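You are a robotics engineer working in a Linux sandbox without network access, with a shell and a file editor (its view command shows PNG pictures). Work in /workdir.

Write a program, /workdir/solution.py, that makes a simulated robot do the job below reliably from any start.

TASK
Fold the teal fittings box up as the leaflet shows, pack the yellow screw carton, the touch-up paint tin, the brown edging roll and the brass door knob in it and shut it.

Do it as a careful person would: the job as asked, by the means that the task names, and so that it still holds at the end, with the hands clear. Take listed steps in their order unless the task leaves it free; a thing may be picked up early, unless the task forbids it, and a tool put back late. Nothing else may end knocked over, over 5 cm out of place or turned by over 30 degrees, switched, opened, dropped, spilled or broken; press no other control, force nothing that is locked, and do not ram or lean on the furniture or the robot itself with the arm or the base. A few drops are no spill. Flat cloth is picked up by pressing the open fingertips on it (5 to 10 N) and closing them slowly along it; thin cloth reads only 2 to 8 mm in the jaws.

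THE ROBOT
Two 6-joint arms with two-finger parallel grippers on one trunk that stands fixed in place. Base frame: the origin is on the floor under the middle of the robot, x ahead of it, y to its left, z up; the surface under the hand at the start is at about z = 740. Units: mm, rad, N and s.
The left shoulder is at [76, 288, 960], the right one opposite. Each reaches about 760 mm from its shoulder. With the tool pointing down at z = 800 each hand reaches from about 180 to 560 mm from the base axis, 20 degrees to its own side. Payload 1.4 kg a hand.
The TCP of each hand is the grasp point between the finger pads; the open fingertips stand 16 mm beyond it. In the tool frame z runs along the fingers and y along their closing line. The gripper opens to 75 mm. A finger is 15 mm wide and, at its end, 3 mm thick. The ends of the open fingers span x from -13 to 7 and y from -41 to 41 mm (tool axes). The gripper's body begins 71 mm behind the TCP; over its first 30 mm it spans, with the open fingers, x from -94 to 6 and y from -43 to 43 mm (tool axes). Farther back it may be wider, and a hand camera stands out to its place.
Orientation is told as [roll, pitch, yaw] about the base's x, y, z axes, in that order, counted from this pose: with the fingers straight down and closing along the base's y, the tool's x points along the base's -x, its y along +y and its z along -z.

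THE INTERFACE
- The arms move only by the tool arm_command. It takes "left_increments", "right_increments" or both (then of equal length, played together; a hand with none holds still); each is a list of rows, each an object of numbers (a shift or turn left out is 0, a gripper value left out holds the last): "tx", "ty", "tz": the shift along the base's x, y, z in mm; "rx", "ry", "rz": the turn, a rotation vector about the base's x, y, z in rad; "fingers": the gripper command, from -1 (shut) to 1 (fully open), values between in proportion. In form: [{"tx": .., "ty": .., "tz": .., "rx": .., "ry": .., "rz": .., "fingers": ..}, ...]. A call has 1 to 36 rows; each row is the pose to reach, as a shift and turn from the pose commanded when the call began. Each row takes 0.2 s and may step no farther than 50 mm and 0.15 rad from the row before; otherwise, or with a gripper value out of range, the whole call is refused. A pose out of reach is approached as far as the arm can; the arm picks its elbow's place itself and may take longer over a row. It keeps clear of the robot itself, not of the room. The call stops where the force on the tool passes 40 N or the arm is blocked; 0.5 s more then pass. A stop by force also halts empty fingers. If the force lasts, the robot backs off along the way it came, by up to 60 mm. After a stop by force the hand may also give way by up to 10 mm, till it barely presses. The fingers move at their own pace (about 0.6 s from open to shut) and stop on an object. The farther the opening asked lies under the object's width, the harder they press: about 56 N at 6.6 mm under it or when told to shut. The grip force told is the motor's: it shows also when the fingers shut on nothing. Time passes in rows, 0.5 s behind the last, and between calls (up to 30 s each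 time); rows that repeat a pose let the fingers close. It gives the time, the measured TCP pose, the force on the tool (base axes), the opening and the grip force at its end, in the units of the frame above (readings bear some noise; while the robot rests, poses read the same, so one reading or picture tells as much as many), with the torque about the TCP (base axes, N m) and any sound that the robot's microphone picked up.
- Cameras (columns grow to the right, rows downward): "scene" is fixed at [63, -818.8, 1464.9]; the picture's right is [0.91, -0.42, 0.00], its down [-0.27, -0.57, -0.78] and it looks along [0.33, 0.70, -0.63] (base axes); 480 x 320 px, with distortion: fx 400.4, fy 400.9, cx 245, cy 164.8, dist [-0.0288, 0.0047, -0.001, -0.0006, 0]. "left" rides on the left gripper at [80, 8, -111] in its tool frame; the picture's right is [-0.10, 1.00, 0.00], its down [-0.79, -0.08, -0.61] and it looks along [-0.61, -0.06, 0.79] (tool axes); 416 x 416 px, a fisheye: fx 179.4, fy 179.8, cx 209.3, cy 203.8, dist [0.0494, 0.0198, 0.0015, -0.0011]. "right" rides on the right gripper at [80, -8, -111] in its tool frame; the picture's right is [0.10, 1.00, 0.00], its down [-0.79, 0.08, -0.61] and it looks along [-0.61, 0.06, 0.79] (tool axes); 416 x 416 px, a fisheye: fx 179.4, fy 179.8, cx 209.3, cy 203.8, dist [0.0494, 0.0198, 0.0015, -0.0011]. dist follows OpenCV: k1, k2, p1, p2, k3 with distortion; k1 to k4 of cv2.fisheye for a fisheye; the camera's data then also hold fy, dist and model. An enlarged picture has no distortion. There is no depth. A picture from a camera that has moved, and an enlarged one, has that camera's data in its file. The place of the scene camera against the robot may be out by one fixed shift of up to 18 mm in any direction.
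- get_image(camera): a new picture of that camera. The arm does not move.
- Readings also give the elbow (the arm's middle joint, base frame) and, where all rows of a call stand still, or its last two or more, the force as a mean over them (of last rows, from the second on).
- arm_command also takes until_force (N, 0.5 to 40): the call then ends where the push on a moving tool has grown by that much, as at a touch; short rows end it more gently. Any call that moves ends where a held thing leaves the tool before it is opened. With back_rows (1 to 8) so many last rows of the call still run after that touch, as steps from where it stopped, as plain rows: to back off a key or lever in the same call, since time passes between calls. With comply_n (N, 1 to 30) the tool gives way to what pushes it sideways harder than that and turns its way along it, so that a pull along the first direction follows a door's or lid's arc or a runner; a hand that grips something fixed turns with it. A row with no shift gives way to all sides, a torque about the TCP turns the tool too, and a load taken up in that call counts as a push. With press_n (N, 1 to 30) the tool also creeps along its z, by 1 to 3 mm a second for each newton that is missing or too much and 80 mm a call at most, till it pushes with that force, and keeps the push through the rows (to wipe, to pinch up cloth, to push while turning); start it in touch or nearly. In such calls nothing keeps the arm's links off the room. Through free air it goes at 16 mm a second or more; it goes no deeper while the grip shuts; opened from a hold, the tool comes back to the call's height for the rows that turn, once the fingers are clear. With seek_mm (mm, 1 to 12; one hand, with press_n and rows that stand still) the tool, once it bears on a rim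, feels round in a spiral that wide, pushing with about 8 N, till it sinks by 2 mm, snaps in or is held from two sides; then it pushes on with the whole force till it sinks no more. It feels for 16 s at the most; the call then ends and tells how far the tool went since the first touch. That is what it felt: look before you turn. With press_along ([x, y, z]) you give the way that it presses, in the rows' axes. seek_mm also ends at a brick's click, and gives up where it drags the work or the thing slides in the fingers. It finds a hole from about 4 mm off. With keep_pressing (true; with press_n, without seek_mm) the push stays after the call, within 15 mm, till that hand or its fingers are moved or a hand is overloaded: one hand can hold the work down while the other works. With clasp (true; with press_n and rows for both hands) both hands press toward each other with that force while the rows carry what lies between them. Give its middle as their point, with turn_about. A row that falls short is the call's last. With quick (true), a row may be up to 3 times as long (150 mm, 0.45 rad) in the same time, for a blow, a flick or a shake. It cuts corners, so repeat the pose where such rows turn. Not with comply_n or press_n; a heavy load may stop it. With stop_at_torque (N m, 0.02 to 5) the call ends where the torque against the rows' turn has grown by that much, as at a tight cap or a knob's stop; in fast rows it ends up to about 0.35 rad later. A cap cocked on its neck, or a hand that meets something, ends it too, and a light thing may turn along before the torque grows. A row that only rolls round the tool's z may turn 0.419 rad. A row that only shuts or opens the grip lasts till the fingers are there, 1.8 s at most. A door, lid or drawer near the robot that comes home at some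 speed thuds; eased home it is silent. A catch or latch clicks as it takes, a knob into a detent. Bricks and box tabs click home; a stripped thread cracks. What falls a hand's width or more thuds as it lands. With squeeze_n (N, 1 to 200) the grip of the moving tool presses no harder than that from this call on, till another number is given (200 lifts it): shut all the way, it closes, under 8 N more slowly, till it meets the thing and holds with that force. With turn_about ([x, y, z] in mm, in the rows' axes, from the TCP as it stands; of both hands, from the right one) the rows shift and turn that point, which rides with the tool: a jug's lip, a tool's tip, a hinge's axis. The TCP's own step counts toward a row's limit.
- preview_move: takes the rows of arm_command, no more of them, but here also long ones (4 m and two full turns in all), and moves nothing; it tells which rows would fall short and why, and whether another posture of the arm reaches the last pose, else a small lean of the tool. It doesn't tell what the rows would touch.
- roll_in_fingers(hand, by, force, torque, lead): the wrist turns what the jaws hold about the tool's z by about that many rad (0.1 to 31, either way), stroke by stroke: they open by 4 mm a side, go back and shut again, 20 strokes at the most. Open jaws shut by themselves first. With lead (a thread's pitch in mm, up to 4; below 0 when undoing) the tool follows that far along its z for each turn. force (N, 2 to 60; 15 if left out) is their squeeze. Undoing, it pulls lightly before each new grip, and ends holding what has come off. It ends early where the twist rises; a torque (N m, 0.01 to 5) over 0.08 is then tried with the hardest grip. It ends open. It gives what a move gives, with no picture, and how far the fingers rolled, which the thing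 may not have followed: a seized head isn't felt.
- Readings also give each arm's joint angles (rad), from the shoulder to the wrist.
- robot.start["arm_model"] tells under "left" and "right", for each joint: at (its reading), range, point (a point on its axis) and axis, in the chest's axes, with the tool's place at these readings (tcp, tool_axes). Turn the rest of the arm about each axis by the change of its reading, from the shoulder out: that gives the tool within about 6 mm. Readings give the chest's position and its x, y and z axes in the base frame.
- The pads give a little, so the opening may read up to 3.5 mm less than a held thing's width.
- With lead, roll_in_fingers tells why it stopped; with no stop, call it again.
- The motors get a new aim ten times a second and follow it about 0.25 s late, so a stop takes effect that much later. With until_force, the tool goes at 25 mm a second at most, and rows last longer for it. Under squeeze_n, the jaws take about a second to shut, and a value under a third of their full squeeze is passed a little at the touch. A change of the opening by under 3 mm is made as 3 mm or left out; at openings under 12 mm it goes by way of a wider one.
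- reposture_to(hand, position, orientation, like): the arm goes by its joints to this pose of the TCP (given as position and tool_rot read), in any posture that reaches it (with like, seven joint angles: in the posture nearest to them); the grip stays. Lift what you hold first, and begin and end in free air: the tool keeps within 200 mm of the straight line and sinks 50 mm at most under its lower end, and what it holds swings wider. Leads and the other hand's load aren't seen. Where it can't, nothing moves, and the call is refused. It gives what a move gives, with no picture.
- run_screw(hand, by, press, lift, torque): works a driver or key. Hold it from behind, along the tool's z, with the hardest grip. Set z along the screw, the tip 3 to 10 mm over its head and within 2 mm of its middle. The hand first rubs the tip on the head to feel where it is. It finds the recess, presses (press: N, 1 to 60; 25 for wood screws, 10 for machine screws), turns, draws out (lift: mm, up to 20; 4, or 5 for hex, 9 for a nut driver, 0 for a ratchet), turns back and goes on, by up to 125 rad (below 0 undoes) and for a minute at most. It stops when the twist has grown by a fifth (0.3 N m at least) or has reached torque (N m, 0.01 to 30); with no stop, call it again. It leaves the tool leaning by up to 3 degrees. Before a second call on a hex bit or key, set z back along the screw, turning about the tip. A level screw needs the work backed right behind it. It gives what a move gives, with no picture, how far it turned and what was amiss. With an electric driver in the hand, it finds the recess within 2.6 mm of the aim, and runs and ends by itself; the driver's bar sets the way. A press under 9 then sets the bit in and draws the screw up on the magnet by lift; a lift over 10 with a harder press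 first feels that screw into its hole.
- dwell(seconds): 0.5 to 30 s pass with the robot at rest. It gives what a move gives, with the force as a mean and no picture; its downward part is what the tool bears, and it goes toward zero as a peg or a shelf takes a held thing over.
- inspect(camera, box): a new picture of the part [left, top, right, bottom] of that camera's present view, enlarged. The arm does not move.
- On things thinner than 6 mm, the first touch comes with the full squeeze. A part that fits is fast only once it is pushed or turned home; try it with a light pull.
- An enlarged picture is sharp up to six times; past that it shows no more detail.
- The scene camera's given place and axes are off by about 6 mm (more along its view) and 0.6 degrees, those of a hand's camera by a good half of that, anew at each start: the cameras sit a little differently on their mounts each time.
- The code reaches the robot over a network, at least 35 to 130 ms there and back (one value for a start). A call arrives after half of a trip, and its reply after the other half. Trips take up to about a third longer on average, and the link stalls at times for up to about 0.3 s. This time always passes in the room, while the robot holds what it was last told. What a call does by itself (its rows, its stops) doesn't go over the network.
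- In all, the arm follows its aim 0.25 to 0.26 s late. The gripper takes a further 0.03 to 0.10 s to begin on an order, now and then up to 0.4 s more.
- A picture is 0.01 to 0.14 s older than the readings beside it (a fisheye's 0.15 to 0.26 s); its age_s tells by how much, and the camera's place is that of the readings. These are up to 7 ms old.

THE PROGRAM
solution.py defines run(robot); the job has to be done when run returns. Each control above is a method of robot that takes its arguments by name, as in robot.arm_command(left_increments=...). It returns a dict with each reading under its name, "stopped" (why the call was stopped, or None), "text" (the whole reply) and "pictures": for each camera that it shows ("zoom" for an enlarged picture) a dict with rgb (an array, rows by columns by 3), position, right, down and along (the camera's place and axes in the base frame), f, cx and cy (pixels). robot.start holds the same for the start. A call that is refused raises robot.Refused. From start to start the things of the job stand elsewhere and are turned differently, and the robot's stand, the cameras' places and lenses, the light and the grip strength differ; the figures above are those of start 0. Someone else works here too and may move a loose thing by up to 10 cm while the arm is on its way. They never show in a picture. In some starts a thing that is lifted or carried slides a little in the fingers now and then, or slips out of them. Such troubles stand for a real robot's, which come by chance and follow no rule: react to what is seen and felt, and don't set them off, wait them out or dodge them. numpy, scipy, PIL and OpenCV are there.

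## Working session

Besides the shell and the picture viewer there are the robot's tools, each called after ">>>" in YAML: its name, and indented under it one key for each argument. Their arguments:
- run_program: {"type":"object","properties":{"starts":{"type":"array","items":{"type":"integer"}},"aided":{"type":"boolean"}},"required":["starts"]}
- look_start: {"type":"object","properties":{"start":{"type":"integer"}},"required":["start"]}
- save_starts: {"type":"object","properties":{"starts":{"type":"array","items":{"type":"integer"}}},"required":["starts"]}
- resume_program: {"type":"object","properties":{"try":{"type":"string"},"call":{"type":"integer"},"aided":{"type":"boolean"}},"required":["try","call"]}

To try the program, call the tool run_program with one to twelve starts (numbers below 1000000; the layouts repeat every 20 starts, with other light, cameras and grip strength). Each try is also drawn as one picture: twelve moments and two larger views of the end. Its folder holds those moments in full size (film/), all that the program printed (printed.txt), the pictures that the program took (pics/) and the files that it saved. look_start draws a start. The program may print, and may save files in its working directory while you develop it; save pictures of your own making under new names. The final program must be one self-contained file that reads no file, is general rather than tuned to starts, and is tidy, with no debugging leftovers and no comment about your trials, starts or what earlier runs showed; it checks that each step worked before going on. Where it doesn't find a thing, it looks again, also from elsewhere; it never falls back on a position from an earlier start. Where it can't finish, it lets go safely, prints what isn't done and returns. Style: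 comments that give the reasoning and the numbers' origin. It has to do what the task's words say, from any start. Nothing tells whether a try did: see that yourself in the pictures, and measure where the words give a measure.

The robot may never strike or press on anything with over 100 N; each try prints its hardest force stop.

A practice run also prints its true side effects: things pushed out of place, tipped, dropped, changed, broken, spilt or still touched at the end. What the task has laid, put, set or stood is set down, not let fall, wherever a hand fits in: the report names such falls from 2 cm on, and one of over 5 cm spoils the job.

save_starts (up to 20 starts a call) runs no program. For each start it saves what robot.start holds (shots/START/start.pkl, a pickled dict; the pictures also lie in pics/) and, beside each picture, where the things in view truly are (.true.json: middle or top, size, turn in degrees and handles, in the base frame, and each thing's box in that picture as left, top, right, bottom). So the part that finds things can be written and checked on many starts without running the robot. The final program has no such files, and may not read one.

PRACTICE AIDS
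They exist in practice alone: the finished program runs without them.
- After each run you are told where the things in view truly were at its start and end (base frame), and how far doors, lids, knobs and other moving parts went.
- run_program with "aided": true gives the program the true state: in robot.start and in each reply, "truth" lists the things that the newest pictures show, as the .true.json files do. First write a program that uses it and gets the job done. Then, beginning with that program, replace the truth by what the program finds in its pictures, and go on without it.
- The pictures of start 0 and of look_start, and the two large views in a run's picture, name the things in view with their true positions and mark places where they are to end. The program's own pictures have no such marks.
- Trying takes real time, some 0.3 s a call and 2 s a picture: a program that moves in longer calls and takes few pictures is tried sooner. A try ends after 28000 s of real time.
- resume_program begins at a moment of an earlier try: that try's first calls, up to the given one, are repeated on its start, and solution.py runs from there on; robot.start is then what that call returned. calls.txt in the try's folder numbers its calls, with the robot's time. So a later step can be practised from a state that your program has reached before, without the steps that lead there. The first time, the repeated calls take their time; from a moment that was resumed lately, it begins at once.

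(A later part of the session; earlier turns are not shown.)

```bash
cd /workdir; sed -n 1,300p src/p8_job.py
```

```text
# ---------------------------------------------------------------- the job

COMFORT = 4                                 # mm of margin with which a move is made without more ado
CARD_IN_JAWS = (0.9, 5)                     # the pads give, so 3 mm of card reads about 2
THING_SQUEEZE, PINCH_SQUEEZE = 25, 18
EMPTY_BELOW = 10                            # the fingers' reading with no thing between them
INSIDE = (62, 85)                           # how far from the box's middle (u, v) a thing's middle can lie in it


def pressing(newtons):
    return 0, 0, -newtons


class Job(Worker):
    def __init__(self, robot):
        super().__init__(robot)
        self.holds = {}                     # side: the part of the box that this hand holds
        self.carried = None                 # the arm, the thing's name and the grip on it
        self.packed = []
        self.locked = self.wing_caught = False

    # ------------------------------------------------------------ trying, and trying again

    def until(self, what, done, step, tries):
        """Repeat a step, which goes by what was last seen, until it has worked."""
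        upset = False
        for _ in range(tries):
            try:
                if upset:
                    self.recover()
                    upset = False
                if done():
                    return
                step()
            except Trouble as trouble:
                print(f'{what}: {trouble}')
                self.room.barred += trouble.barred
                upset = True
        if upset or not done():
            raise GiveUp(what)

    def release_all(self):
        """Stop pushing, put back what is carried, open the fingers and draw the hands out."""
        if self.carried:
            arm, name, grip = self.carried
            self.motion.call('dwell', seconds=1)        # if it has slipped out, the fingers need that long to meet
            if arm.width > EMPTY_BELOW:
                pose = table_pose(*self.room.things[name]) @ grip
                self.travel(arm, raised(pose, 65))
                self.put(pose, 75)
            else:
                del self.room.things[name]
            self.carried = None
        self.holds.clear()
        for arm in self.arms.values():
            tip, gap = arm.tip(), min(arm.width + 20, 75)
            if tip[2, 3] < TABLE + 100 or arm.width < 70:
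                away = max(backed(tip, 35), raised(tip, 35), key=lambda pose: min(self.room.clearance(arm.side, pose, gap), 0))
                self.move(arm, [Way(tip), Way(raised(tip, 3), gap), Way(raised(tip, 3)), Way(away)], step=12, squeeze=200)
        for arm in self.arms.values():
            self.rest(arm)

    def recover(self):
        self.release_all()
        self.find_box()

    def best(self, choices, beside=None):
        """The arm and the choice of the best option; a hand that isn't needed makes way."""
        option, rating = self.choose(choices, beside=beside)
        if rating < -15:
            raise Trouble('there is no room for the hand')
        if beside is None:
            self.rest(self.arms[-option.side])
        return self.arms[option.side], option.choice

    # ------------------------------------------------------------ holding and moving the box

    def grip_card(self, arm, pose):
        self.move(arm, self.way(pose, 0), step=5, hold=4)
        if not CARD_IN_JAWS[0] < arm.width < CARD_IN_JAWS[1]:
            raise Trouble(f'the {arm.name} fingers read {arm.width:.1f} mm, not a card')

    def let_go(self, arm):
        self.holds.pop(arm.side, None)
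        pose = arm.aim()
        self.move(arm, [Way(pose, 24), Way(pose), Way(backed(pose, 30)), Way(backed(pose, 60), 75)], step=16)

    def travel(self, arm, goal, gap=None):
        if arm.side in self.holds:
            self.let_go(arm)
        super().travel(arm, goal, gap)

    def take_hold(self, choices):
        arm, (part, grip) = self.best(choices)
        self.hover(arm, backed(grip, 38), 40)
        self.move(arm, self.way(grip), step=13)
        self.grip_card(arm, grip)
        self.holds[arm.side] = part

    def hold_side(self, side):
        """Have a hand keep the box still by the side next to it."""
        if self.holds.get(side) != SIDE_NEXT_TO[side]:
            self.take_hold(handle_options([SIDE_NEXT_TO[side]], self.box.angles, [side]))
        return self.arms[side]

    def comfort(self, needs, places):
        """At each place, how well the worst served need is served by its best option."""
        worst = np.full(len(places), float(AMPLE))
        for need in needs:
            best = np.full(len(places), -200.0)
            for option in sorted(need, key=lambda option: option.cost - option.free):
                # Only where it might do better than the options before it, and it would matter.
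                open_ = best < np.minimum(worst, option.free - option.cost) - 1
                if open_.any():
                    best[open_] = np.maximum(best[open_], self.rate(option, np.array(places)[open_], self.room.things))
            worst = np.minimum(worst, best)
        return worst

    def bring(self, nominal, needs, ahead=(), holder=None):
        """Unless the needs are met where the box is, carry it to where they are, and if possible those ahead too.

        A holder is the side of the hand that will have to hold the box there; if it can, it also carries it."""
        if holder:
            needs = needs + [handle_options([SIDE_NEXT_TO[holder]], self.box.angles, [holder])]
        raised_sides = [part for part in SIDES if self.box.angles[part] > SHALLOW_BELOW]
        for _ in range(3):
            start = self.box.place
            comfort = self.comfort(needs, [start])[0]
            if comfort >= COMFORT or not raised_sides:
                return
            places, card = nominal + PLACE_STEPS, card_points(self.box.angles)[::3]
            stations = [start[None], (start + places) / 2, places]
            handles = handle_options(raised_sides, self.box.angles)
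            carrying = np.array([np.min(np.broadcast_arrays(*[self.rate(option, at, self.room.things) for at in stations]), 0)
                                 for option in handles])
            now, midway, there = (self.room.distance(apply(table_pose(*at.T), card), self.room.things).min(1) - 10
                                  for at in stations)
            walls = apply(table_pose(*places.T), card[card[:, 2] >= min(40, card[:, 2].max())])
            # The base's middle stays 5 cm inside the table's edge; the lid's weight lies farther in.
            # The walls only just pass under the robot's block.
            margins = np.min([self.comfort(needs, places), carrying.max(0) + 5, there, midway - min(now[0] - 12, 0),
                              self.room.inside_edge(places) - 45, (walls[..., 0].min(1) - BLOCK[0] + 10) / 2], 0)
            later = np.clip(self.comfort(ahead, places), -8, 12) if ahead else 0
            best = np.argmax(2 * np.minimum(margins, 10) + later - norm(PLACE_STEPS * [1, 1, 3]) / 20)
            if margins[best] < comfort + 2:
                return
            wanted = [option.side == holder and option.choice[0] == SIDE_NEXT_TO[holder] for option in handles]
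            option = handles[np.argmax(carrying[:, best] + 12 * np.array(wanted))]
            self.take_hold([option])
            path = np.linspace(self.box.place, places[best], 8)
            # Without a slight push the arm's errors would lift the box off the table.
            self.move(self.arms[option.side], [Way(pose, None, pressing(2)) for pose in table_pose(*path.T) @ option.choice[1]],
                      step=16, turn=4, hold=1)
            self.eyes.expect_place(places[best], 8)
            self.look()

    # ------------------------------------------------------------ folding

    def working_on(self, part, result):
        """From here on the crease may be anywhere; the next look decides."""
        self.loose = Loose([part], np.arange(-3, 106, 3))
        self.eyes.expect(part, result, 5)

    def prise(self, part, arm, flip, tilt):
        def pose(roll, gap=75):
            return prise_pose(part, flip, tilt, roll, gap)

        level = -2.3                        # the outer finger stands a card's thickness lower
        # An edge that lies on the table slips off past 17 degrees; once the finger gets under it, it stays.
        rolls, result = ((17,), 6) if self.box.angles[part] < 3.5 else ((12, 24), 16)
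        self.hover(arm, raised(pose(level), 45), 75)
        self.move(arm, self.way(raised(pose(level), 12)))
        self.motion.settle(arm)
        self.working_on(part, result)
        self.move(arm, [self.way(pose(level)), self.way(pose(level), None, pressing(13))], step=6)
        self.move(arm, self.way(pose(level, 68), 0, pressing(19)), hold=5, squeeze=13)
        for roll in rolls:
            self.move(arm, self.way(pose(roll, arm.width - 1), None, pressing(19)), turn=3.5)
        eased = raised(arm.tip(), 6)
        self.move(arm, [Way(eased, 75), Way(eased), self.way(raised(pose(0), 60))], squeeze=200)

    def fold(self, part, arm, *choice):
        self.hover(arm, fold_plan(part, self.box.angles[part], *choice)[1][0], GRIP_GAP)
        radius, way_in, (start, top, end) = fold_plan(part, self.box.angles[part], *choice)

        def grip(angle):
            return face_grip(part, FLAT, angle, radius, *choice)

        self.move(arm, self.way(way_in[1]))
        self.motion.settle(arm)
        self.working_on(part, 0.64 * (top - 12))
        self.move(arm, self.way(way_in[2]), step=7)
        self.crease(arm, grip, start, top, end, (top == OVERFOLD) * (WING_SECONDS if 'wing' in part else HOLD_SECONDS))

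    def crease(self, arm, grip, start, top, end, seconds):
        """Grip, fold, hold, and go back to about where the crease will stay before letting go."""
        self.grip_card(arm, grip(start))
        self.move(arm, self.ways(grip(sweep(start, top, 6))), step=15)
        if seconds:
            self.motion.call('dwell', seconds=seconds)
        self.move(arm, self.ways(grip(sweep(top, end, 6))), step=15)
        self.let_go(arm)

    def work_ahead(self, parts):
        """The needs of the steps that are left for these parts."""
        return [panel_options(part, {**self.box.angles, part: angle}) for part in parts for angle in (0, 17, 46)
                if angle > self.box.angles[part] - 10]

    def raise_panel(self, part, nominal, group):
        """One more step toward upright, for a side, a wing or the flap."""
        self.bring(nominal, [panel_options(part, self.box.angles)], self.work_ahead(group))
        step = self.prise if self.box.angles[part] < PRISE_BELOW else self.fold
        arm, choice = self.best(panel_options(part, self.box.angles))
        step(part, arm, *choice)
        self.look()

    def fold_ear(self, part, side):
        self.bring(EARS_PLACE[side], [ear_options(ear, self.box.angles, side) for ear in EARS[side]
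                                      if not self.is_folded(ear)], holder=-side)
        holder = self.hold_side(-side)
        arm, (flip, tilt, start) = self.best(ear_options(part, self.box.angles, side), holder.aim())

        def grip(angle):
            return ear_grip(part, self.box.angles, angle, flip, tilt)

        def entry():
            return make_pose(grip(start)[:3, :3], grip(self.box.angles[part])[:3, 3])

        self.hover(arm, backed(entry(), 38), 44)
        self.move(arm, self.way(entry()), step=12)
        self.working_on(part, SQUARE)
        self.crease(arm, grip, start, OVERFOLD, 88, HOLD_SECONDS)
        self.look(4)

    def is_folded(self, part):
        return self.box.angles[part] >= DONE_FROM

    def total(self, parts):
        return sum(self.box.angles[part] for part in parts)

    def working_on_front(self, result):
        self.loose = Loose(FRONT, [(wall, top, inner) for wall in range(0, 91, 10)
                                   for top, inner in ((0, 0), (8, 12), (12, 28), (18, 45), (25, 65), (45, 72))])
        for part, angle in front_angles(result).items():
            self.eyes.expect(part, angle, 5)

    def curl_front(self):
        """Give the front's three creases enough of a set for a finger to get under the inner wall."""
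        self.bring(FRONT_PLACE, [curl_options(self.box.angles)] + locking_needs(), holder=LEFT)
        holder = self.hold_side(LEFT)
        level = holder.aim()
        arm, choice = self.best(curl_options(self.box.angles), level)
        self.hover(arm, curl_entry(self.box.angles, *choice)[0], CURL_GAP)
        _, between, touching = curl_entry(self.box.angles, *choice)
        self.working_on_front(CURL_END)
        self.move(holder, Way(self.box.pose @ TIPPED @ np.linalg.inv(self.box.pose) @ level), step=8, turn=2.5, hold=1)
        self.move(arm, self.ways([between, touching]), step=10)
        self.motion.move({arm: self.way(curl_grip(CURL_START, *choice), 12), holder: Way(level)}, step=4, turn=2)
        self.crease(arm, lambda numbers: curl_grip(numbers, *choice), CURL_START, CURL_TOP, CURL_END, HOLD_SECONDS)
        self.look()

    def press(self, arm, pose, newtons):
        self.hover(arm, raised(pose, 25), 0)
        self.move(arm, self.way(raised(pose, 8)), step=10)
        self.motion.settle(arm)
        self.move(arm, [self.way(pose), self.way(pose, None, pressing(newtons))], step=8, hold=1)

    def lift_off(self, arm):
        tip = arm.tip()
        self.move(arm, [Way(tip), Way(raised(tip, 70))], step=20)

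    def roll_front(self, arm):
        """Roll the inner wall over and pinch it to the front wall."""
        rolling = rolling_ways(self.box.angles)
        first, gap, _ = rolling[0]
        beside = shift(-7 if gap else -18, 0, 3) @ first
        self.hover(arm, backed(beside, 40), gap)
        self.move(arm, self.way(beside), step=15)
        self.working_on_front((50, 12, 45))
        self.move(arm, [self.way(*way) for way in rolling], step=10)
        # The arm is soft, so the opening goes by the height that the fingers have truly got down to.
        for newtons in np.arange(3, 21, 2):
            height = min(arm.tip()[2, 3] - TABLE, 56)
            if height < PINCH_HEIGHT + 4:
                break
            gap = straddling_gap(height - 6)
            self.move(arm, self.way(straddle(height - 6, gap), gap, pressing(newtons)), step=6)
        self.move(arm, [self.way(straddle(height, gap), gap, (3, 0, -5)) for gap in (30, 24, 19, 15)])
        self.move(arm, self.way(straddle(height, 10), 0), hold=4, squeeze=PINCH_SQUEEZE)
        if not 7 < arm.width < 18:
            raise Trouble(f'the fingers read {arm.width:.1f} mm, not the double wall')
        self.working_on_front((90, 55, 122))
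        for part in SIDES + [ears[0] for ears in EARS.values()]:
            self.eyes.expect(part, 89, 2)

    def lock_front(self):
        """While one hand pinches the double wall, the other pushes its top down till the tabs click into their slots."""
        left, right = self.arms[LEFT], self.arms[RIGHT]
        self.bring(FRONT_PLACE, locking_needs())
        self.rest(right)
```

```bash
cd /workdir; sed -n 300,600p src/p8_job.py
```

```text
        self.rest(right)
        self.press(left, BASE_PRESS, 12)
        self.roll_front(right)
        clicks, pinch = self.motion.clicks, right.aim()
        # The pinch's friction holds the wall up, so it drops as the fingers open.  Should the tabs
        # swing past their slots, the wall's top has at least been bent further for the next time.
        for aside in (0, 0, 3, -3):
            self.move(right, Way(pinch, 0), hold=3, squeeze=PINCH_SQUEEZE)
            self.lift_off(left)
            self.press(left, shift(aside, 0, 0) @ WALL_PRESS, 24)
            self.move(right, Way(pinch, 15), hold=2)
            if self.motion.clicks > clicks:
                break
        self.move(right, [Way(pinch, 30), Way(pinch), Way(raised(pinch, 70))], squeeze=200)
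        self.lift_off(left)
        self.locked = self.motion.clicks > clicks
        if self.locked:
            self.loose = NONE_LOOSE
            for part, angle in LOCKED.items():
                self.eyes.expect(part, angle, 0.3)
            self.eyes.rigid.update(LOCKED)
        self.look()

    def form_front(self):
        if self.total(FRONT) < 110 and apply(panel_frame('inner wall', self.box.angles), [-178.7, 0, 0])[2] < 42:
            self.curl_front()
        else:
            self.lock_front()

    def working_on_back(self, lid_angles):
        self.loose = Loose(BACK, list(itertools.product(range(0, 91, 9), lid_angles)))

    def raise_back(self):
        self.bring(CLOSING_PLACE, [back_options(self.box.angles)], holder=RIGHT)
        holder = self.hold_side(RIGHT)
        arm, choice = self.best(back_options(self.box.angles), holder.aim())
        entry = face_grip('left wing', self.box.angles, self.box.angles['left wing'], 20, *choice)
        self.hover(arm, backed(entry, 40), 30)
        self.move(arm, self.way(entry), step=12)
        self.working_on_back((0, 10, 20, 30))
        self.crease(arm, lambda total: back_grip(self.box.angles, total, *choice), self.total(BACK), BACK_LIFT, 35, HOLD_SECONDS)
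        for part in BACK:
            self.eyes.expect(part, 16, 5)
        self.look()

    def shut(self):
        """One hand pushes the lid.  The other first keeps the box from sliding, then tucks the flap in past the wall."""
        left, right = self.arms[LEFT], self.arms[RIGHT]
        if self.wing_caught:
            for side in BOTH:
                self.hold_side(side)
            self.wing_caught = False
        if self.total(BACK) < 120:
            self.bring(CLOSING_PLACE, shutting_needs(self.box.angles))
        self.rest(left)
        self.hover(right, shift(-15, 0, 30) @ BACKSTOP, 0)
        self.move(right, self.ways([shift(-10, 0, 0) @ BACKSTOP, BACKSTOP]), step=10)
        start, angles = self.total(BACK), self.box.angles
        self.hover(left, shift(15, 0, 15 * (start > 110)) @ lid_push(start, angles), 0)

        def lid(total, push=NO_PUSH):
            return self.way(lid_push(max(total, start), angles), None, push)

        self.working_on_back(range(0, 91, 10))
        forward = -2 * (angles['lid'] > BENT_FROM), 0, 0        # what the short lever takes
        self.move(left, [lid(total, forward) for total in sweep(start, 144, 6) if total >= start] + [lid(150)], step=15)
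        if norm(left.lag()) > 16:
            self.move(left, [lid(total) for total in sweep(150, 60, 6)], step=15)
            self.wing_caught = True
            raise Trouble('a wing is caught on the side')
        if start < 150:
            for part, angle in zip(BACK, (89, 58)):
                self.eyes.expect(part, angle, 4)
        self.move(right, self.ways([shift(-15, 0, 0) @ BACKSTOP, flap_push(-110, 85)]), step=15, hold=1)
        if start < TUCKED_FROM:
            self.tuck_flap(lid)
        self.move(left, [lid(180), lid(180, pressing(6))], step=5)
        # Only friction holds the lid: it follows a finger that leaves fast, and stays under one that leaves slowly.
        self.move(left, [lid(180, pressing(newtons)) for newtons in range(5, -1, -1)], hold=2)
        self.move(left, Way(raised(left.aim(), 16)), step=1.5)
        self.lift_off(left)
        for part in BACK:
            self.eyes.expect(part, 90, 2)
        for arm in (right, left):
            self.rest(arm)
        self.look()

    def tuck_flap(self, lid):
        """Push the flap in while it is still above the wall, and bring it down inside with the lid."""
        left, right = self.arms[LEFT], self.arms[RIGHT]
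        self.glance(right)
        self.motion.move({left: lid(159), right: self.way(flap_push(-92, 76))}, step=12)
        for arm in (left, right):
            self.motion.settle(arm)
        self.move(right, self.way(flap_push(-59, 76)), step=6)
        self.motion.move({left: lid(171), right: self.way(flap_push(-63, 62))}, step=3)
        if left.lag()[2] > 8:
            raise Trouble('the flap is caught on the wall')
        self.move(right, self.ways([flap_push(-90, 70), flap_push(-110, 110)]), step=15)

    # ------------------------------------------------------------ the things

    def spot_things(self, views):
        """Look all over the table for the things whose place isn't known."""
        points = ground(MAP_X, MAP_Y, 0)
        allowed = (self.room.distance(points) > 15) & (self.room.inside_edge(points) > 0)
        if self.locked:
            card = np.ones(allowed.shape, np.uint8)
            card[cell_of(self.box.points())] = 0
            allowed &= CELL * distance_transform_edt(card) > 12
        for name, thing in THINGS.items():
            if name not in self.room.things and name not in self.packed:
                place = spot(thing, views, allowed & (self.room.distance(points, self.room.things) > 6))
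                if place is not None:
                    self.room.things[name] = place

    def slot_place(self, name):
        return np.array([*apply(self.box.pose, [*THINGS[name].slot, 0])[:2], self.box.place[2] + 90])

    def is_inside(self, place):
        return self.locked and (abs(apply(np.linalg.inv(self.box.pose), [*place[:2], TABLE])[:2]) < INSIDE).all()

    def sighting(self, name, view, near):
        """How clearly the thing shows near a place (1 is just enough), and where."""
        thing = THINGS[name]
        mark, floor = (thing.boxed, CARD) if self.is_inside(near) else (thing.near, 0)
        place, contrast = pinpoint(mark, view, near, floor)
        place[2] = near[2] + (place[2] - near[2] + 90) % 180 - 90
        return contrast / mark.least, place

    def locate(self, name, arm, near):
        """Make sure by a picture from this hand that the thing is near a place."""
        view = self.picture(arm)
        self.eyes.admit([view])
        clearness, place = self.sighting(name, view, near)
        self.room.things.pop(name, None)
        if clearness < 1:
            raise Trouble('it is not where it should be')
        self.room.things[name] = place
        return place

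    def find_thing(self, name):
        """Look into the box and over the table, with one hand and then with the other as well."""
        views = []
        for arm in sorted(self.arms.values(), key=lambda arm: -arm.side * THINGS[name].slot[1]):
            self.rest(self.other(arm))
            if self.locked:
                self.travel(arm, self.view_pose(arm, apply(self.box.pose, [0, 0, 20])), 75)
                view = self.picture(arm)
                self.eyes.track([view], 5)
                for clearness, place in sorted((self.sighting(name, view, self.slot_place(other)) for other in THINGS),
                                               key=lambda found: -found[0]):
                    if clearness > 1 and self.is_inside(place) and all(
                            norm((place - self.slot_place(other))[:2]) > 30 for other in self.packed):
                        self.room.things[name] = place
                        return
            views += self.tour(arm, HIGH_VIEWS)
            self.eyes.admit(views)
            self.spot_things(views)
            if name in self.room.things:
                return
        raise Trouble('it is not to be seen')

    def others(self, name):
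        return [other for other in self.room.things if other != name]

    def pick_choices(self, name, packing):
        card = apply(np.linalg.inv(table_pose(*self.room.things[name])), self.box.points())
        return pick_options(THINGS[name], card, packing)

    def packing_grip(self, name):
        return self.choose(self.pick_choices(name, True), self.room.things[name], things=self.others(name))

    def pick(self, name, option):
        arm, (grip, width), expected = self.arms[option.side], option.choice, self.room.things[name]
        self.rest(self.other(arm))
        self.travel(arm, table_pose(*expected) @ raised(grip, 65), option.gap)
        place = self.locate(name, arm, expected)
        if norm((place - expected)[:2]) > 22:
            raise Trouble('it has been moved')
        pose = table_pose(*place) @ grip
        self.move(arm, Way(raised(pose, 32)))
        self.motion.settle(arm)
        self.move(arm, Way(pose), step=12)
        self.move(arm, Way(pose, 0), hold=6, squeeze=THING_SQUEEZE)
        # A thing that has fallen on its side is narrower, and still fits under the lid.
        if not EMPTY_BELOW < arm.width < width + 4:
            raise Trouble(f'the fingers read {arm.width:.1f} mm, not its width')
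        self.carried = arm, name, grip

    def put(self, pose, gap):
        """Set the carried thing down from right over its place, and take the hand away upward."""
        arm = self.carried[0]
        self.motion.settle(arm)
        self.move(arm, Way(pose), step=8, hold=1)
        if arm.width < EMPTY_BELOW:
            raise Trouble('it has slipped out of the fingers')
        self.carried = None
        self.move(arm, [Way(pose, gap), Way(pose), Way(pose), Way(raised(pose, 50)), Way(raised(pose, 70), 75)],
                  step=12, squeeze=200)

    def is_parked(self, name):
        if name not in self.room.things:
            return False
        return abs(self.room.things[name][1]) > 360 and self.packing_grip(name)[1] > COMFORT

    def parking_plan(self, name, option):
        """The score of the best parking spot for this grip, the grip and the spot."""
        start, others = self.room.things[name], self.others(name)
        spots = ground(np.arange(340, 521, 20), np.arange(400, 521, 20) * option.side, 0).reshape(-1, 3)
        # The thing is set down with the fingers facing away from the arm's foot, as is easiest to take it again.
        facing = np.arctan2(-option.choice.pose[1, 0], -option.choice.pose[0, 0])
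        turn = np.degrees(np.arctan2(spots[:, 1] - FOOT * option.side, spots[:, 0] - 60) - facing) - start[2]
        spots[:, 2] = start[2] + (turn + 180) % 360 - 180
        paths = np.linspace(start, spots, 7)
        margins = np.min([self.rate(option, paths.reshape(-1, 3)).reshape(7, -1).min(0),
                          self.rate(option, [start], others).repeat(len(spots)), self.room.inside_edge(spots) - 50,
                          self.room.distance(spots, others) - 65, self.room.bare[cell_of(spots)] - 25], 0)
        scores = np.minimum(margins, 15) - norm(spots[:, :2] - start[:2]) / 25
        return scores.max(), option, spots[scores.argmax()]

    def park(self, name):
        """The box needs the middle of the table, so the thing waits at the side; it is carried as low as it can be."""
        if name not in self.room.things:
            return self.find_thing(name)
        start, others = self.room.things[name], self.others(name)
        choices = [option for option in self.pick_choices(name, False) if self.rate(option, [start], others)[0] > -20]
        if not choices:
            raise Trouble('it is out of reach')
        _, option, goal = max((self.parking_plan(name, option) for option in choices), key=lambda plan: plan[0])
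        arm, grip = self.arms[option.side], option.choice.pose
        self.pick(name, option)
        path, card = np.linspace(self.room.things[name], goal, 12), self.box.points()
        crossed = card[norm(card[:, None, :2] - path[:, :2]).min(1) < 40, 2].max(initial=TABLE) - TABLE
        height = max(crossed + 9, 9 if self.room.distance(path[1:], others).min() > 45 else 42)
        self.move(arm, [Way(pose) for pose in raised(table_pose(*path.T) @ grip, height)], step=20)
        self.put(table_pose(*goal) @ grip, 75)
        self.locate(name, arm, goal)

    def pack(self, name):
        if name not in self.room.things:
            return self.find_thing(name)
        thing, (option, rating) = THINGS[name], self.packing_grip(name)
        place = self.room.things[name]
        # A thing that has fallen into the box is left there if it lies in its place or can't be got at.
        if not self.is_inside(place) or (norm((place - self.slot_place(name))[:2]) > 10 and rating > -10):
            if rating < -10:
                return self.park(name)
            slots = slot_options(thing, self.box.angles, option.side)
            self.bring(CLOSING_PLACE, [slots])
            arm, slot = self.best(slots)
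            self.pick(name, option)
            self.hover(arm, raised(slot, 62), None)
            self.put(self.box.pose @ slot, thing.width + 9)
            self.locate(name, arm, self.slot_place(name))
        del self.room.things[name]
        self.packed.append(name)

    # ------------------------------------------------------------ all of it

    def steps(self):
        """What is to be done, in order: its name, the test that it is done, a step toward it and how many steps it may take."""
        yield 'finding the box', lambda: self.room.charted, lambda: self.spot_things(self.survey()), 3
        for name in THINGS:
            yield f'moving the {name} aside', partial(self.is_parked, name), partial(self.park, name), 5
        # The first side has to be raised where the blank lies; from then on it is a handle.
        for part in sorted(SIDES, key=lambda part: -self.choose(prise_options(part, FLAT))[1]):
            yield f'folding the {part} up', partial(self.is_folded, part), \
                partial(self.raise_panel, part, SIDES_PLACE, SIDES), 14
        for side in BOTH:
            for part in EARS[side]:
                yield f'folding the {part} in', partial(self.is_folded, part), partial(self.fold_ear, part, side), 5
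        yield 'locking the front wall', lambda: self.locked, self.form_front, 8
        for part in LID_FLAPS:
            yield f'folding the {part} in', partial(self.is_folded, part), \
                partial(self.raise_panel, part, LID_PLACE, LID_FLAPS), 14
        yield 'raising the back wall', lambda: self.total(BACK) >= 13, self.raise_back, 4
        for name in THINGS:
            yield f'packing the {name}', lambda name=name: name in self.packed, partial(self.pack, name), 6
        yield 'shutting the lid', lambda: self.total(BACK) >= 173, self.shut, 5


def run(robot):
    job = Job(robot)
    steps = job.steps()
    try:
        for step in steps:
            job.until(*step)
        print('The box is folded, packed and shut.')
    except GiveUp as step:
        print('Not done:', ', '.join([str(step)] + [name for name, *_ in steps]))
    for _ in range(3):
        try:
            return job.release_all()
        except Trouble as trouble:
            print(f'letting go: {trouble}')
```

```bash
cd /workdir; cat dev/devlog.py; cat dev/xb.py; cat dev/pr.py
```

```text
# ======== dev harness (not part of the final program)
import pickle, sys, os, time, glob
np.set_printoptions(precision=1,suppress=True,linewidth=200,legacy='1.25')
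CFG=dict(resume=None,override=False,stop=None,verbose=True,troubles=99)
N=[0]; SPENT={}; JL=[]; TRUTH={}; TRACKS=[]; CK={}; JOB=[]; PICS={}; LAST={}
SHORT={p:''.join(w[0] for w in p.split()) for p in CREASES}; SHORT.update({'lid':'lid','flap':'flap'})
def note_truth(r):
    for t in r.get('truth',[]):
        TRUTH[t['name'].replace('teal fittings box ','').replace('lid wing','wing').replace('lid flap','flap')]=(N[0],t)
def tang(p): return TRUTH[p][1]['now'] if p in TRUTH else np.nan
def tplace():
    if 'teal fittings box' not in TRUTH: return np.full(3,np.nan)
    b=TRUTH['teal fittings box'][1]; return np.array([*b['centre'][:2],(b['yaw']+270)%360-180])
def say(*a):
    if CFG['verbose']: print(N[0],*a)
    with open('full.txt','a') as f: print(N[0],*a,file=f)
def quiet(*a):
    with open('full.txt','a') as f: print(N[0],*a,file=f)
def ints(x): return ','.join('%.0f'%v for v in x)
def caller():
    f=sys._getframe(2); names=[]
    while f:
        if f.f_code.co_name not in('call','send','move','_logged','<listcomp>','until','run','_until','_run','<genexpr>','_track','_picture'): names.append(f.f_code.co_name)
        if f.f_code.co_name=='run': break
        f=f.f_back
    return '<'.join(names[:3])
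_call=Motion.call
def _logged(self,name,**kw):
    t0=time.time(); q0={s:a.joints for s,a in self.arms.items()}
    r=_call(self,name,**kw); N[0]+=1; SPENT[name]=SPENT.get(name,np.zeros(2))+[1,time.time()-t0]; LAST['t']=r.get('t',LAST.get('t'))
    for a in self.arms.values():
        if a.name+'_increments' in kw: JL.append((N[0],caller(),a.side,q0[a.side],a.joints,a.wanted,solve(a.side,a.command),a.sense.copy(),a.push.copy(),len(kw[a.name+'_increments'])))
    pass; note_truth(r); LAST['r']=r
    odd=[l for l in r['text'].split('\n') if l and not l.startswith(('stops so far','t:','left_','right_','chest','left joints','right joints'))]
    if name=='arm_command' and JOB:
        j=JOB[0]; inv=np.linalg.inv(j.box.pose)
        for a in self.arms.values():
            if a.name+'_increments' in kw or r['stopped'] or norm(a.push)>1:
                quiet(caller(),a.name[0],ints(apply(inv,a.aim()[:3,3])),'lag',ints(inv[:3,:3]@a.lag()),'F',ints(inv[:3,:3]@r[a.name+'_contact_force']),'w%.1f'%a.width,
                      ' '.join(f'{SHORT[p]}{tang(p)}' for p in (j.loose.creases if j.loose else ()) if TRUTH.get(p,(0,))[0]==N[0]))
        if odd: say('!!',caller(),[o[:70] for o in odd]); quiet(odd)
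    return r
Motion.call=_logged
_vinit=View.__init__
def _view(self,picture,gains,arm=None):
    _vinit(self,picture,gains,arm); self.n=N[0]
    PICS[N[0]]=(dict(picture),gains,arm and (arm.side,arm.joints.copy(),arm.sense.copy()),{k:v[1] for k,v in TRUTH.items()})
View.__init__=_view
_agr=Eyes.agrees
def _agrees(self,views):
    LAST['tally']=sum(v.outline_tally(self.box) for v in views); LAST['box']=self.box; return _agr(self,views) or CFG['override']
Eyes.agrees=_agrees
_track0=Eyes.track
def _track(self,views,slack,loose=NONE_LOOSE):
    rec=dict(n=N[0],state=self.state.copy(),cov=self.covariance.copy(),views=[v.n for v in views],slack=slack,loose=loose and (loose.creases,np.array(loose.choices)),
             truth={p:tang(p) for p in CREASES},tplace=tplace(),who=caller()); before=self.box.place
    ok=_track0(self,views,slack,loose); rec['after']=self.state.copy(); TRACKS.append(rec)
    tally=LAST['tally']; B=LAST['box']; A=B.angles
    bad=[p for p in CREASES if abs(A[p]-tang(p))>(6 if p not in FRONT+BACK else 12) and TRUTH[p][0]>=views[0].n]
    show=[p for p in CREASES if p in bad or (loose and p in loose.creases)]
    (say if bad or not ok else quiet)('see',rec['who'],'OK' if ok else 'NO',ints(tally),'at',ints(B.place),'by',ints(B.place-before),'err',ints(B.place-tplace()),
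        *[f'{SHORT[p]} {A[p]:.0f}/{tang(p)}'+'*'*(p in bad) for p in show])
    if CFG['override']:
        for p in bad: self.expect(p,tang(p),2)
        return True
    return ok
Eyes.track=_track
def dump(j):
    plain=lambda o,skip=():{k:v for k,v in vars(o).items() if k not in skip}
    return pickle.dumps(dict(arms={s:plain(a) for s,a in j.arms.items()},clicks=j.motion.clicks,state=j.eyes.state,cov=j.eyes.covariance,room=plain(j.room,("arms",)),
        job=plain(j,('motion','arms','eyes','room','scene','loose','carried')),loose=j.loose and tuple(j.loose),scene=PICS[0],truth=TRUTH))
def restore(j,blob):
    d=pickle.loads(blob)
    for s,a in j.arms.items(): vars(a).update(d['arms'][s])
    j.motion.clicks=d['clicks']; j.eyes.state,j.eyes.covariance=d['state'],d['cov']; j.eyes.publish(); vars(j.room).update(d['room']); vars(j).update(d['job'])
    j.loose=Loose(*d['loose']) if d['loose'] else NONE_LOOSE; TRUTH.update(d['truth']); j.room.arms=j.arms; j.room.barred=[]
    if j.locked:
        for p,a in LOCKED.items(): j.eyes.expect(p,a,0.3)
        j.eyes.rigid.update(LOCKED)
    j.eyes.rigid-={p for p in LID_FLAPS if j.box.angles[p]>4}
class Halt(BaseException): pass
_until0=Job.until
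def _until(self,what,done,step,tries):
    if LAST.get('skip'):
        if what!=LAST['skip']: return
        LAST['skip']=None
    if CFG['stop'] and CFG['stop'] in what: CK[N[0]]=(what,dump(self)); raise Halt
    def stepped():
        CK[N[0]]=(what,dump(self)); quiet('--',what,LAST.get('t'))
        try: step()
        except Trouble as t:
            say('TROUBLE',what,t); CFG['troubles']-=1
            if CFG['troubles']<=0: raise Halt
            raise
    _until0(self,what,done,stepped,tries)
Job.until=_until
_jinit=Job.__init__
def _init(self,robot):
    note_truth(robot.start)
    if CFG['resume']:
        run,call=CFG['resume']; what,blob=pickle.load(open(glob.glob(f'/workdir/runs/{run}_*/ck.pkl' if len(run)==3 else f'/workdir/runs/{run}/ck.pkl')[0],'rb'))[call]
        robot.start.setdefault('pictures',{}); robot.start['pictures']={'scene':pickle.loads(blob)['scene'][0]}
        _jinit(self,robot); restore(self,blob); N[0]=call; LAST['skip']=what
    else: _jinit(self,robot)
    JOB.append(self)
Job.__init__=_init
_pin0=pinpoint
def pinpoint(mark,view,near,floor=0):
    p,c=_pin0(mark,view,near,floor)
    if caller().split('<')[0]!='spot': quiet('pinpoint',caller(),ints(p),'off',ints((p-near)[:2]),'%.2f'%c)
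    return p,c
_run=run
def run(robot):
    t0=time.time()
    try: _run(robot)
    except Halt: print('halted')
    finally:
        print('calls',N[0],'real',round(time.time()-t0),'sim',LAST['t'],{k[:5]:ints(v) for k,v in SPENT.items()},'truth',' '.join(f'{SHORT[p]}{tang(p)}' for p in CREASES) if TRUTH else '')
        pickle.dump(CK,open('ck.pkl','wb')); pickle.dump(JL,open('jl.pkl','wb')); pickle.dump((TRACKS,PICS),open('tracks.pkl','wb'))

def _prise(self, part, arm, flip, tilt):
    for level,sq,tl,N1 in XP:
        def pose(roll, gap=75): return prise_pose(part, flip, tl, roll, gap)
        def rep(tag):
            M=np.linalg.inv(self.box.pose@PANELS[part].hinge)@arm.tip(); y=M[:3,1]*np.sign(M[1,1])
            print('  ',tag,'w%.1f roll%.1f z%.1f out%.1f'%(arm.width,np.degrees(np.arcsin(y[2])),M[2,3]+1.5,M[1,3]+arm.width/2-48),'ang',tang(part),'grip',LAST['r'][arm.name+'_gripper_force'])
        print(level,sq,tl,N1)
        self.hover(arm, raised(pose(level), 45), 75)
        self.move(arm, self.way(raised(pose(level), 12)))
        self.motion.settle(arm)
        self.move(arm, [self.way(pose(level)), self.way(pose(level), None, pressing(13))], step=6); rep('down')
        self.move(arm, self.way(pose(level, 68), 0, pressing(N1)), hold=5, squeeze=sq); rep('shut')
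        if ZOOM:
            from PIL import Image
            Image.fromarray(self.motion.call('inspect',camera=arm.name,box=[140,150,280,230])['pictures']['zoom']['rgb']).save(f'z{N[0]}.png')
        for roll in (3,8,17):
            self.move(arm, self.way(pose(roll, arm.width - 1), None, pressing(N1)), turn=3.5); rep(roll)
            if arm.width<52: break
        eased = raised(arm.tip(), 6)
        self.move(arm, [Way(eased, 75), Way(eased), self.way(raised(pose(0), 60))], squeeze=200)
        if tang(part)>2: raise Halt
    raise Halt
Job.prise=_prise
import sys,glob,re
exec(open('/workdir/dev/tv.py').read().split("if __name__")[0])
for run in sys.argv[1:]:
    d=glob.glob(f'/workdir/runs/{run}_*')[0]; T,P=load(run); JL=pickle.load(open(d+'/jl.pkl','rb')); txt=open(d+'/full.txt').read().split('\n')
    pr=[r for r in JL if r[1].startswith('prise')]
    for i,r in enumerate(pr):
        if abs(r[8][2]+19)<.1 and abs(pr[i-1][8][2]+13)<.1:
            rec=[t for t in T if t['n']<r[0]][-1]; st=rec['after']; a=Arm(r[2]); a.errors=st[ERRORS[r[2]]]; a.sense=r[7]
            l=[[x for x in txt if x.startswith(f'{r[0]+k} prise')][0] for k in(-1,0,1)]
            name=re.search(r' ([a-z]+)[-\d.]+$',l[1].strip())
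            if not name: continue
            part={'ls':'left side','rs':'right side','lw':'left wing','rw':'right wing','flap':'flap'}[name[1]]
            a0=float(re.search(r'[-\d.]+$',l[1].strip())[0])
            if a0>3: continue
            H=np.linalg.inv(table_pose(*st[:3])@PANELS[part].hinge)
            out=[]
            for q,w in((r[4],float(re.search(r' w([\d.]+)',l[1])[1])),):
                M=H@chain(r[2],a.true_joints(q))[0]; flip=np.sign(-M[0,0]); y=M[:3,1]*np.sign(M[1,1])
                print(run,r[0],SIDE_NAME[r[2]][0],name[1],'flip%d'%flip,'tilt%.0f'%np.degrees(np.arcsin(M[0,2]*flip)),'roll%.1f'%np.degrees(np.arcsin(y[2])),'yaw%.1f'%np.degrees(np.arcsin(y[0])),
                  'z%.1f'%(M[2,3]+1.5),'out%.1f'%(M[1,3]+w/2-PANELS[part].length),'w',w,'->',l[2].split(' w')[1], 'q',q[3:].round(1))
```

```bash
cd /workdir; cat runs/062_start2/printed.txt; tail -30 solution.py | head -8; python3 dev/pr.py 059 060 061 2>&1 | tail -30; ls runs/062_start2
```

```text
-2.3 13 15 19
   down w74.5 roll-2.8 z2.6 out5.4 ang 0.1 grip 0.0
   shut w63.1 roll-1.9 z1.3 out-0.9 ang 0.4 grip 10.5
   3 w62.7 roll3.4 z3.6 out-2.5 ang 7.6 grip 9.6
   8 w61.2 roll8.1 z6.2 out-4.0 ang 13.9 grip 9.0
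   17 w31.2 roll15.2 z6.4 out-33.2 ang 0.1 grip 0.1
-5.5 13 15 19
   down w74.1 roll-5.5 z5.2 out5.8 ang 0.2 grip 0.0
   shut w48.6 roll-2.9 z1.8 out0.8 ang 0.2 grip 10.4
   3 w46.7 roll6.7 z5.2 out-2.4 ang 10.3 grip 9.1
-2.3 8 15 19
   down w74.9 roll-2.3 z2.2 out5.7 ang 0.1 grip 0.1
   shut w66.1 roll-2.2 z0.9 out-0.1 ang 0.0 grip 8.1
   3 w65.7 roll3.2 z3.5 out-0.4 ang 7.4 grip 6.6
   8 w45.2 roll6.5 z4.5 out-20.5 ang 0.1 grip 0.0
-2.3 13 0 19
   down w74.9 roll-2.5 z0.2 out6.5 ang 0.3 grip 0.1
   shut w66.1 roll-2.4 z-0.9 out-1.5 ang 0.3 grip 9.2
   3 w65.7 roll2.4 z1.7 out-2.3 ang 7.1 grip 7.9
   8 w65.4 roll7.1 z4.7 out-3.4 ang 13.7 grip 13.0
   17 w57.4 roll17.1 z9.3 out-7.1 ang 26.3 grip 6.0
halted
calls 154 real 143 sim 258.1 {'arm_c': '31,129', 'get_i': '4,7', 'inspe': '4,6'} truth fw0.0 wt-0.0 iw-0.0 bw-0.0 lid0.0 flap0.0 ls0.0 lfe-0.0 lbe0.0 lw0.0 rs7.6 rfe0.2 rbe0.3 rw0.2
    except Halt: print('halted')
    finally:
        print('calls',N[0],'real',round(time.time()-t0),'sim',LAST['t'],{k[:5]:ints(v) for k,v in SPENT.items()},'truth',' '.join(f'{SHORT[p]}{tang(p)}' for p in CREASES) if TRUTH else '')
        pickle.dump(CK,open('ck.pkl','wb')); pickle.dump(JL,open('jl.pkl','wb')); pickle.dump((TRACKS,PICS),open('tracks.pkl','wb'))
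CFG.update(dict(override=False,resume=('061',115),troubles=1,verbose=False))

def _prise(self, part, arm, flip, tilt):
    for level,sq,tl,N1 in XP:
059 137 l ls flip1 tilt14 roll-1.8 yaw-0.1 z0.8 out1.8 w 66.6 -> 60.5 ls26.5 q [-2.8  0.2  1. ]
059 185 r rs flip-1 tilt14 roll-2.0 yaw0.2 z2.6 out3.0 w 65.1 -> 63.0 rs26.8 q [-2.8 -0.  -0.2]
059 376 l lw flip1 tilt15 roll-1.6 yaw0.2 z2.5 out2.3 w 66.6 -> 64.2 lw24.5 q [-2.8  0.2  1.2]
059 438 r rw flip-1 tilt15 roll-2.2 yaw0.3 z1.1 out4.3 w 68.8 -> 65.3 rw31.2 q [-2.3  0.1  0.2]
059 510 l flap flip1 tilt15 roll-2.1 yaw-0.2 z0.3 out1.5 w 66.4 -> 47.0 flap7.1 q [-2.8 -0.1 -0.2]
060 105 l ls flip1 tilt14 roll-2.0 yaw-0.1 z0.7 out0.2 w 66.6 -> 63.4 ls26.0 q [-2.8  0.2  0.6]
060 155 r rs flip-1 tilt14 roll-2.4 yaw0.1 z0.9 out-0.1 w 66.4 -> 63.6 rs26.4 q [-2.8 -0.1 -0.4]
061 110 l rs flip-1 tilt15 roll-2.0 yaw0.3 z0.5 out-0.4 w 63.5 -> 29.3 rs0.1 q [-2.4  0.2  1.2]
061 120 l rs flip-1 tilt15 roll-2.2 yaw0.5 z1.2 out-0.7 w 65.4 -> 50.9 rs0.1 q [-2.4  0.2  1.2]
061 131 l rs flip-1 tilt15 roll-1.9 yaw0.6 z1.5 out-0.4 w 62.3 -> 38.8 rs0.1 q [-2.4  0.2  1.2]
061 141 l rs flip-1 tilt15 roll-1.9 yaw0.5 z1.1 out-1.2 w 63.1 -> 49.8 rs0.1 q [-2.5  0.2  1.1]
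061 151 l rs flip-1 tilt15 roll-2.2 yaw0.2 z1.0 out-0.7 w 64.2 -> 49.8 rs0.1 q [-2.4  0.2  1.1]
061 163 l rs flip-1 tilt15 roll-2.1 yaw0.7 z1.3 out-0.6 w 63.5 -> 38.8 rs0.1 q [-2.5  0.2  1.1]
061 173 l rs flip-1 tilt14 roll-1.8 yaw0.5 z1.7 out0.9 w 65.4 -> 30.0 rs0.1 q [-2.5  0.2  1.1]
061 185 l rs flip-1 tilt15 roll-2.1 yaw0.5 z1.0 out-0.4 w 65.4 -> 38.4 rs0.1 q [-2.5  0.2  1.1]
061 196 l rs flip-1 tilt15 roll-2.0 yaw0.7 z1.9 out1.2 w 64.2 -> 42.6 rs0.1 q [-2.5  0.2  1.1]
061 206 l rs flip-1 tilt15 roll-2.1 yaw0.3 z1.8 out0.4 w 64.2 -> 49.4 rs0.2 q [-2.5  0.2  1.1]
061 217 l rs flip-1 tilt15 roll-2.0 yaw0.2 z1.3 out0.1 w 66.1 -> 52.4 rs0.3 q [-2.5  0.2  1.1]
061 229 l rs flip-1 tilt15 roll-2.0 yaw0.4 z1.0 out-0.3 w 62.3 -> 48.6 rs4.0 q [-2.5  0.2  1.1]
calls.txt
ck.pkl
film
film.png
full.txt
jl.pkl
pics
printed.txt
solution.py
tracks.pkl
z123.png
z133.png
z141.png
z150.png
```

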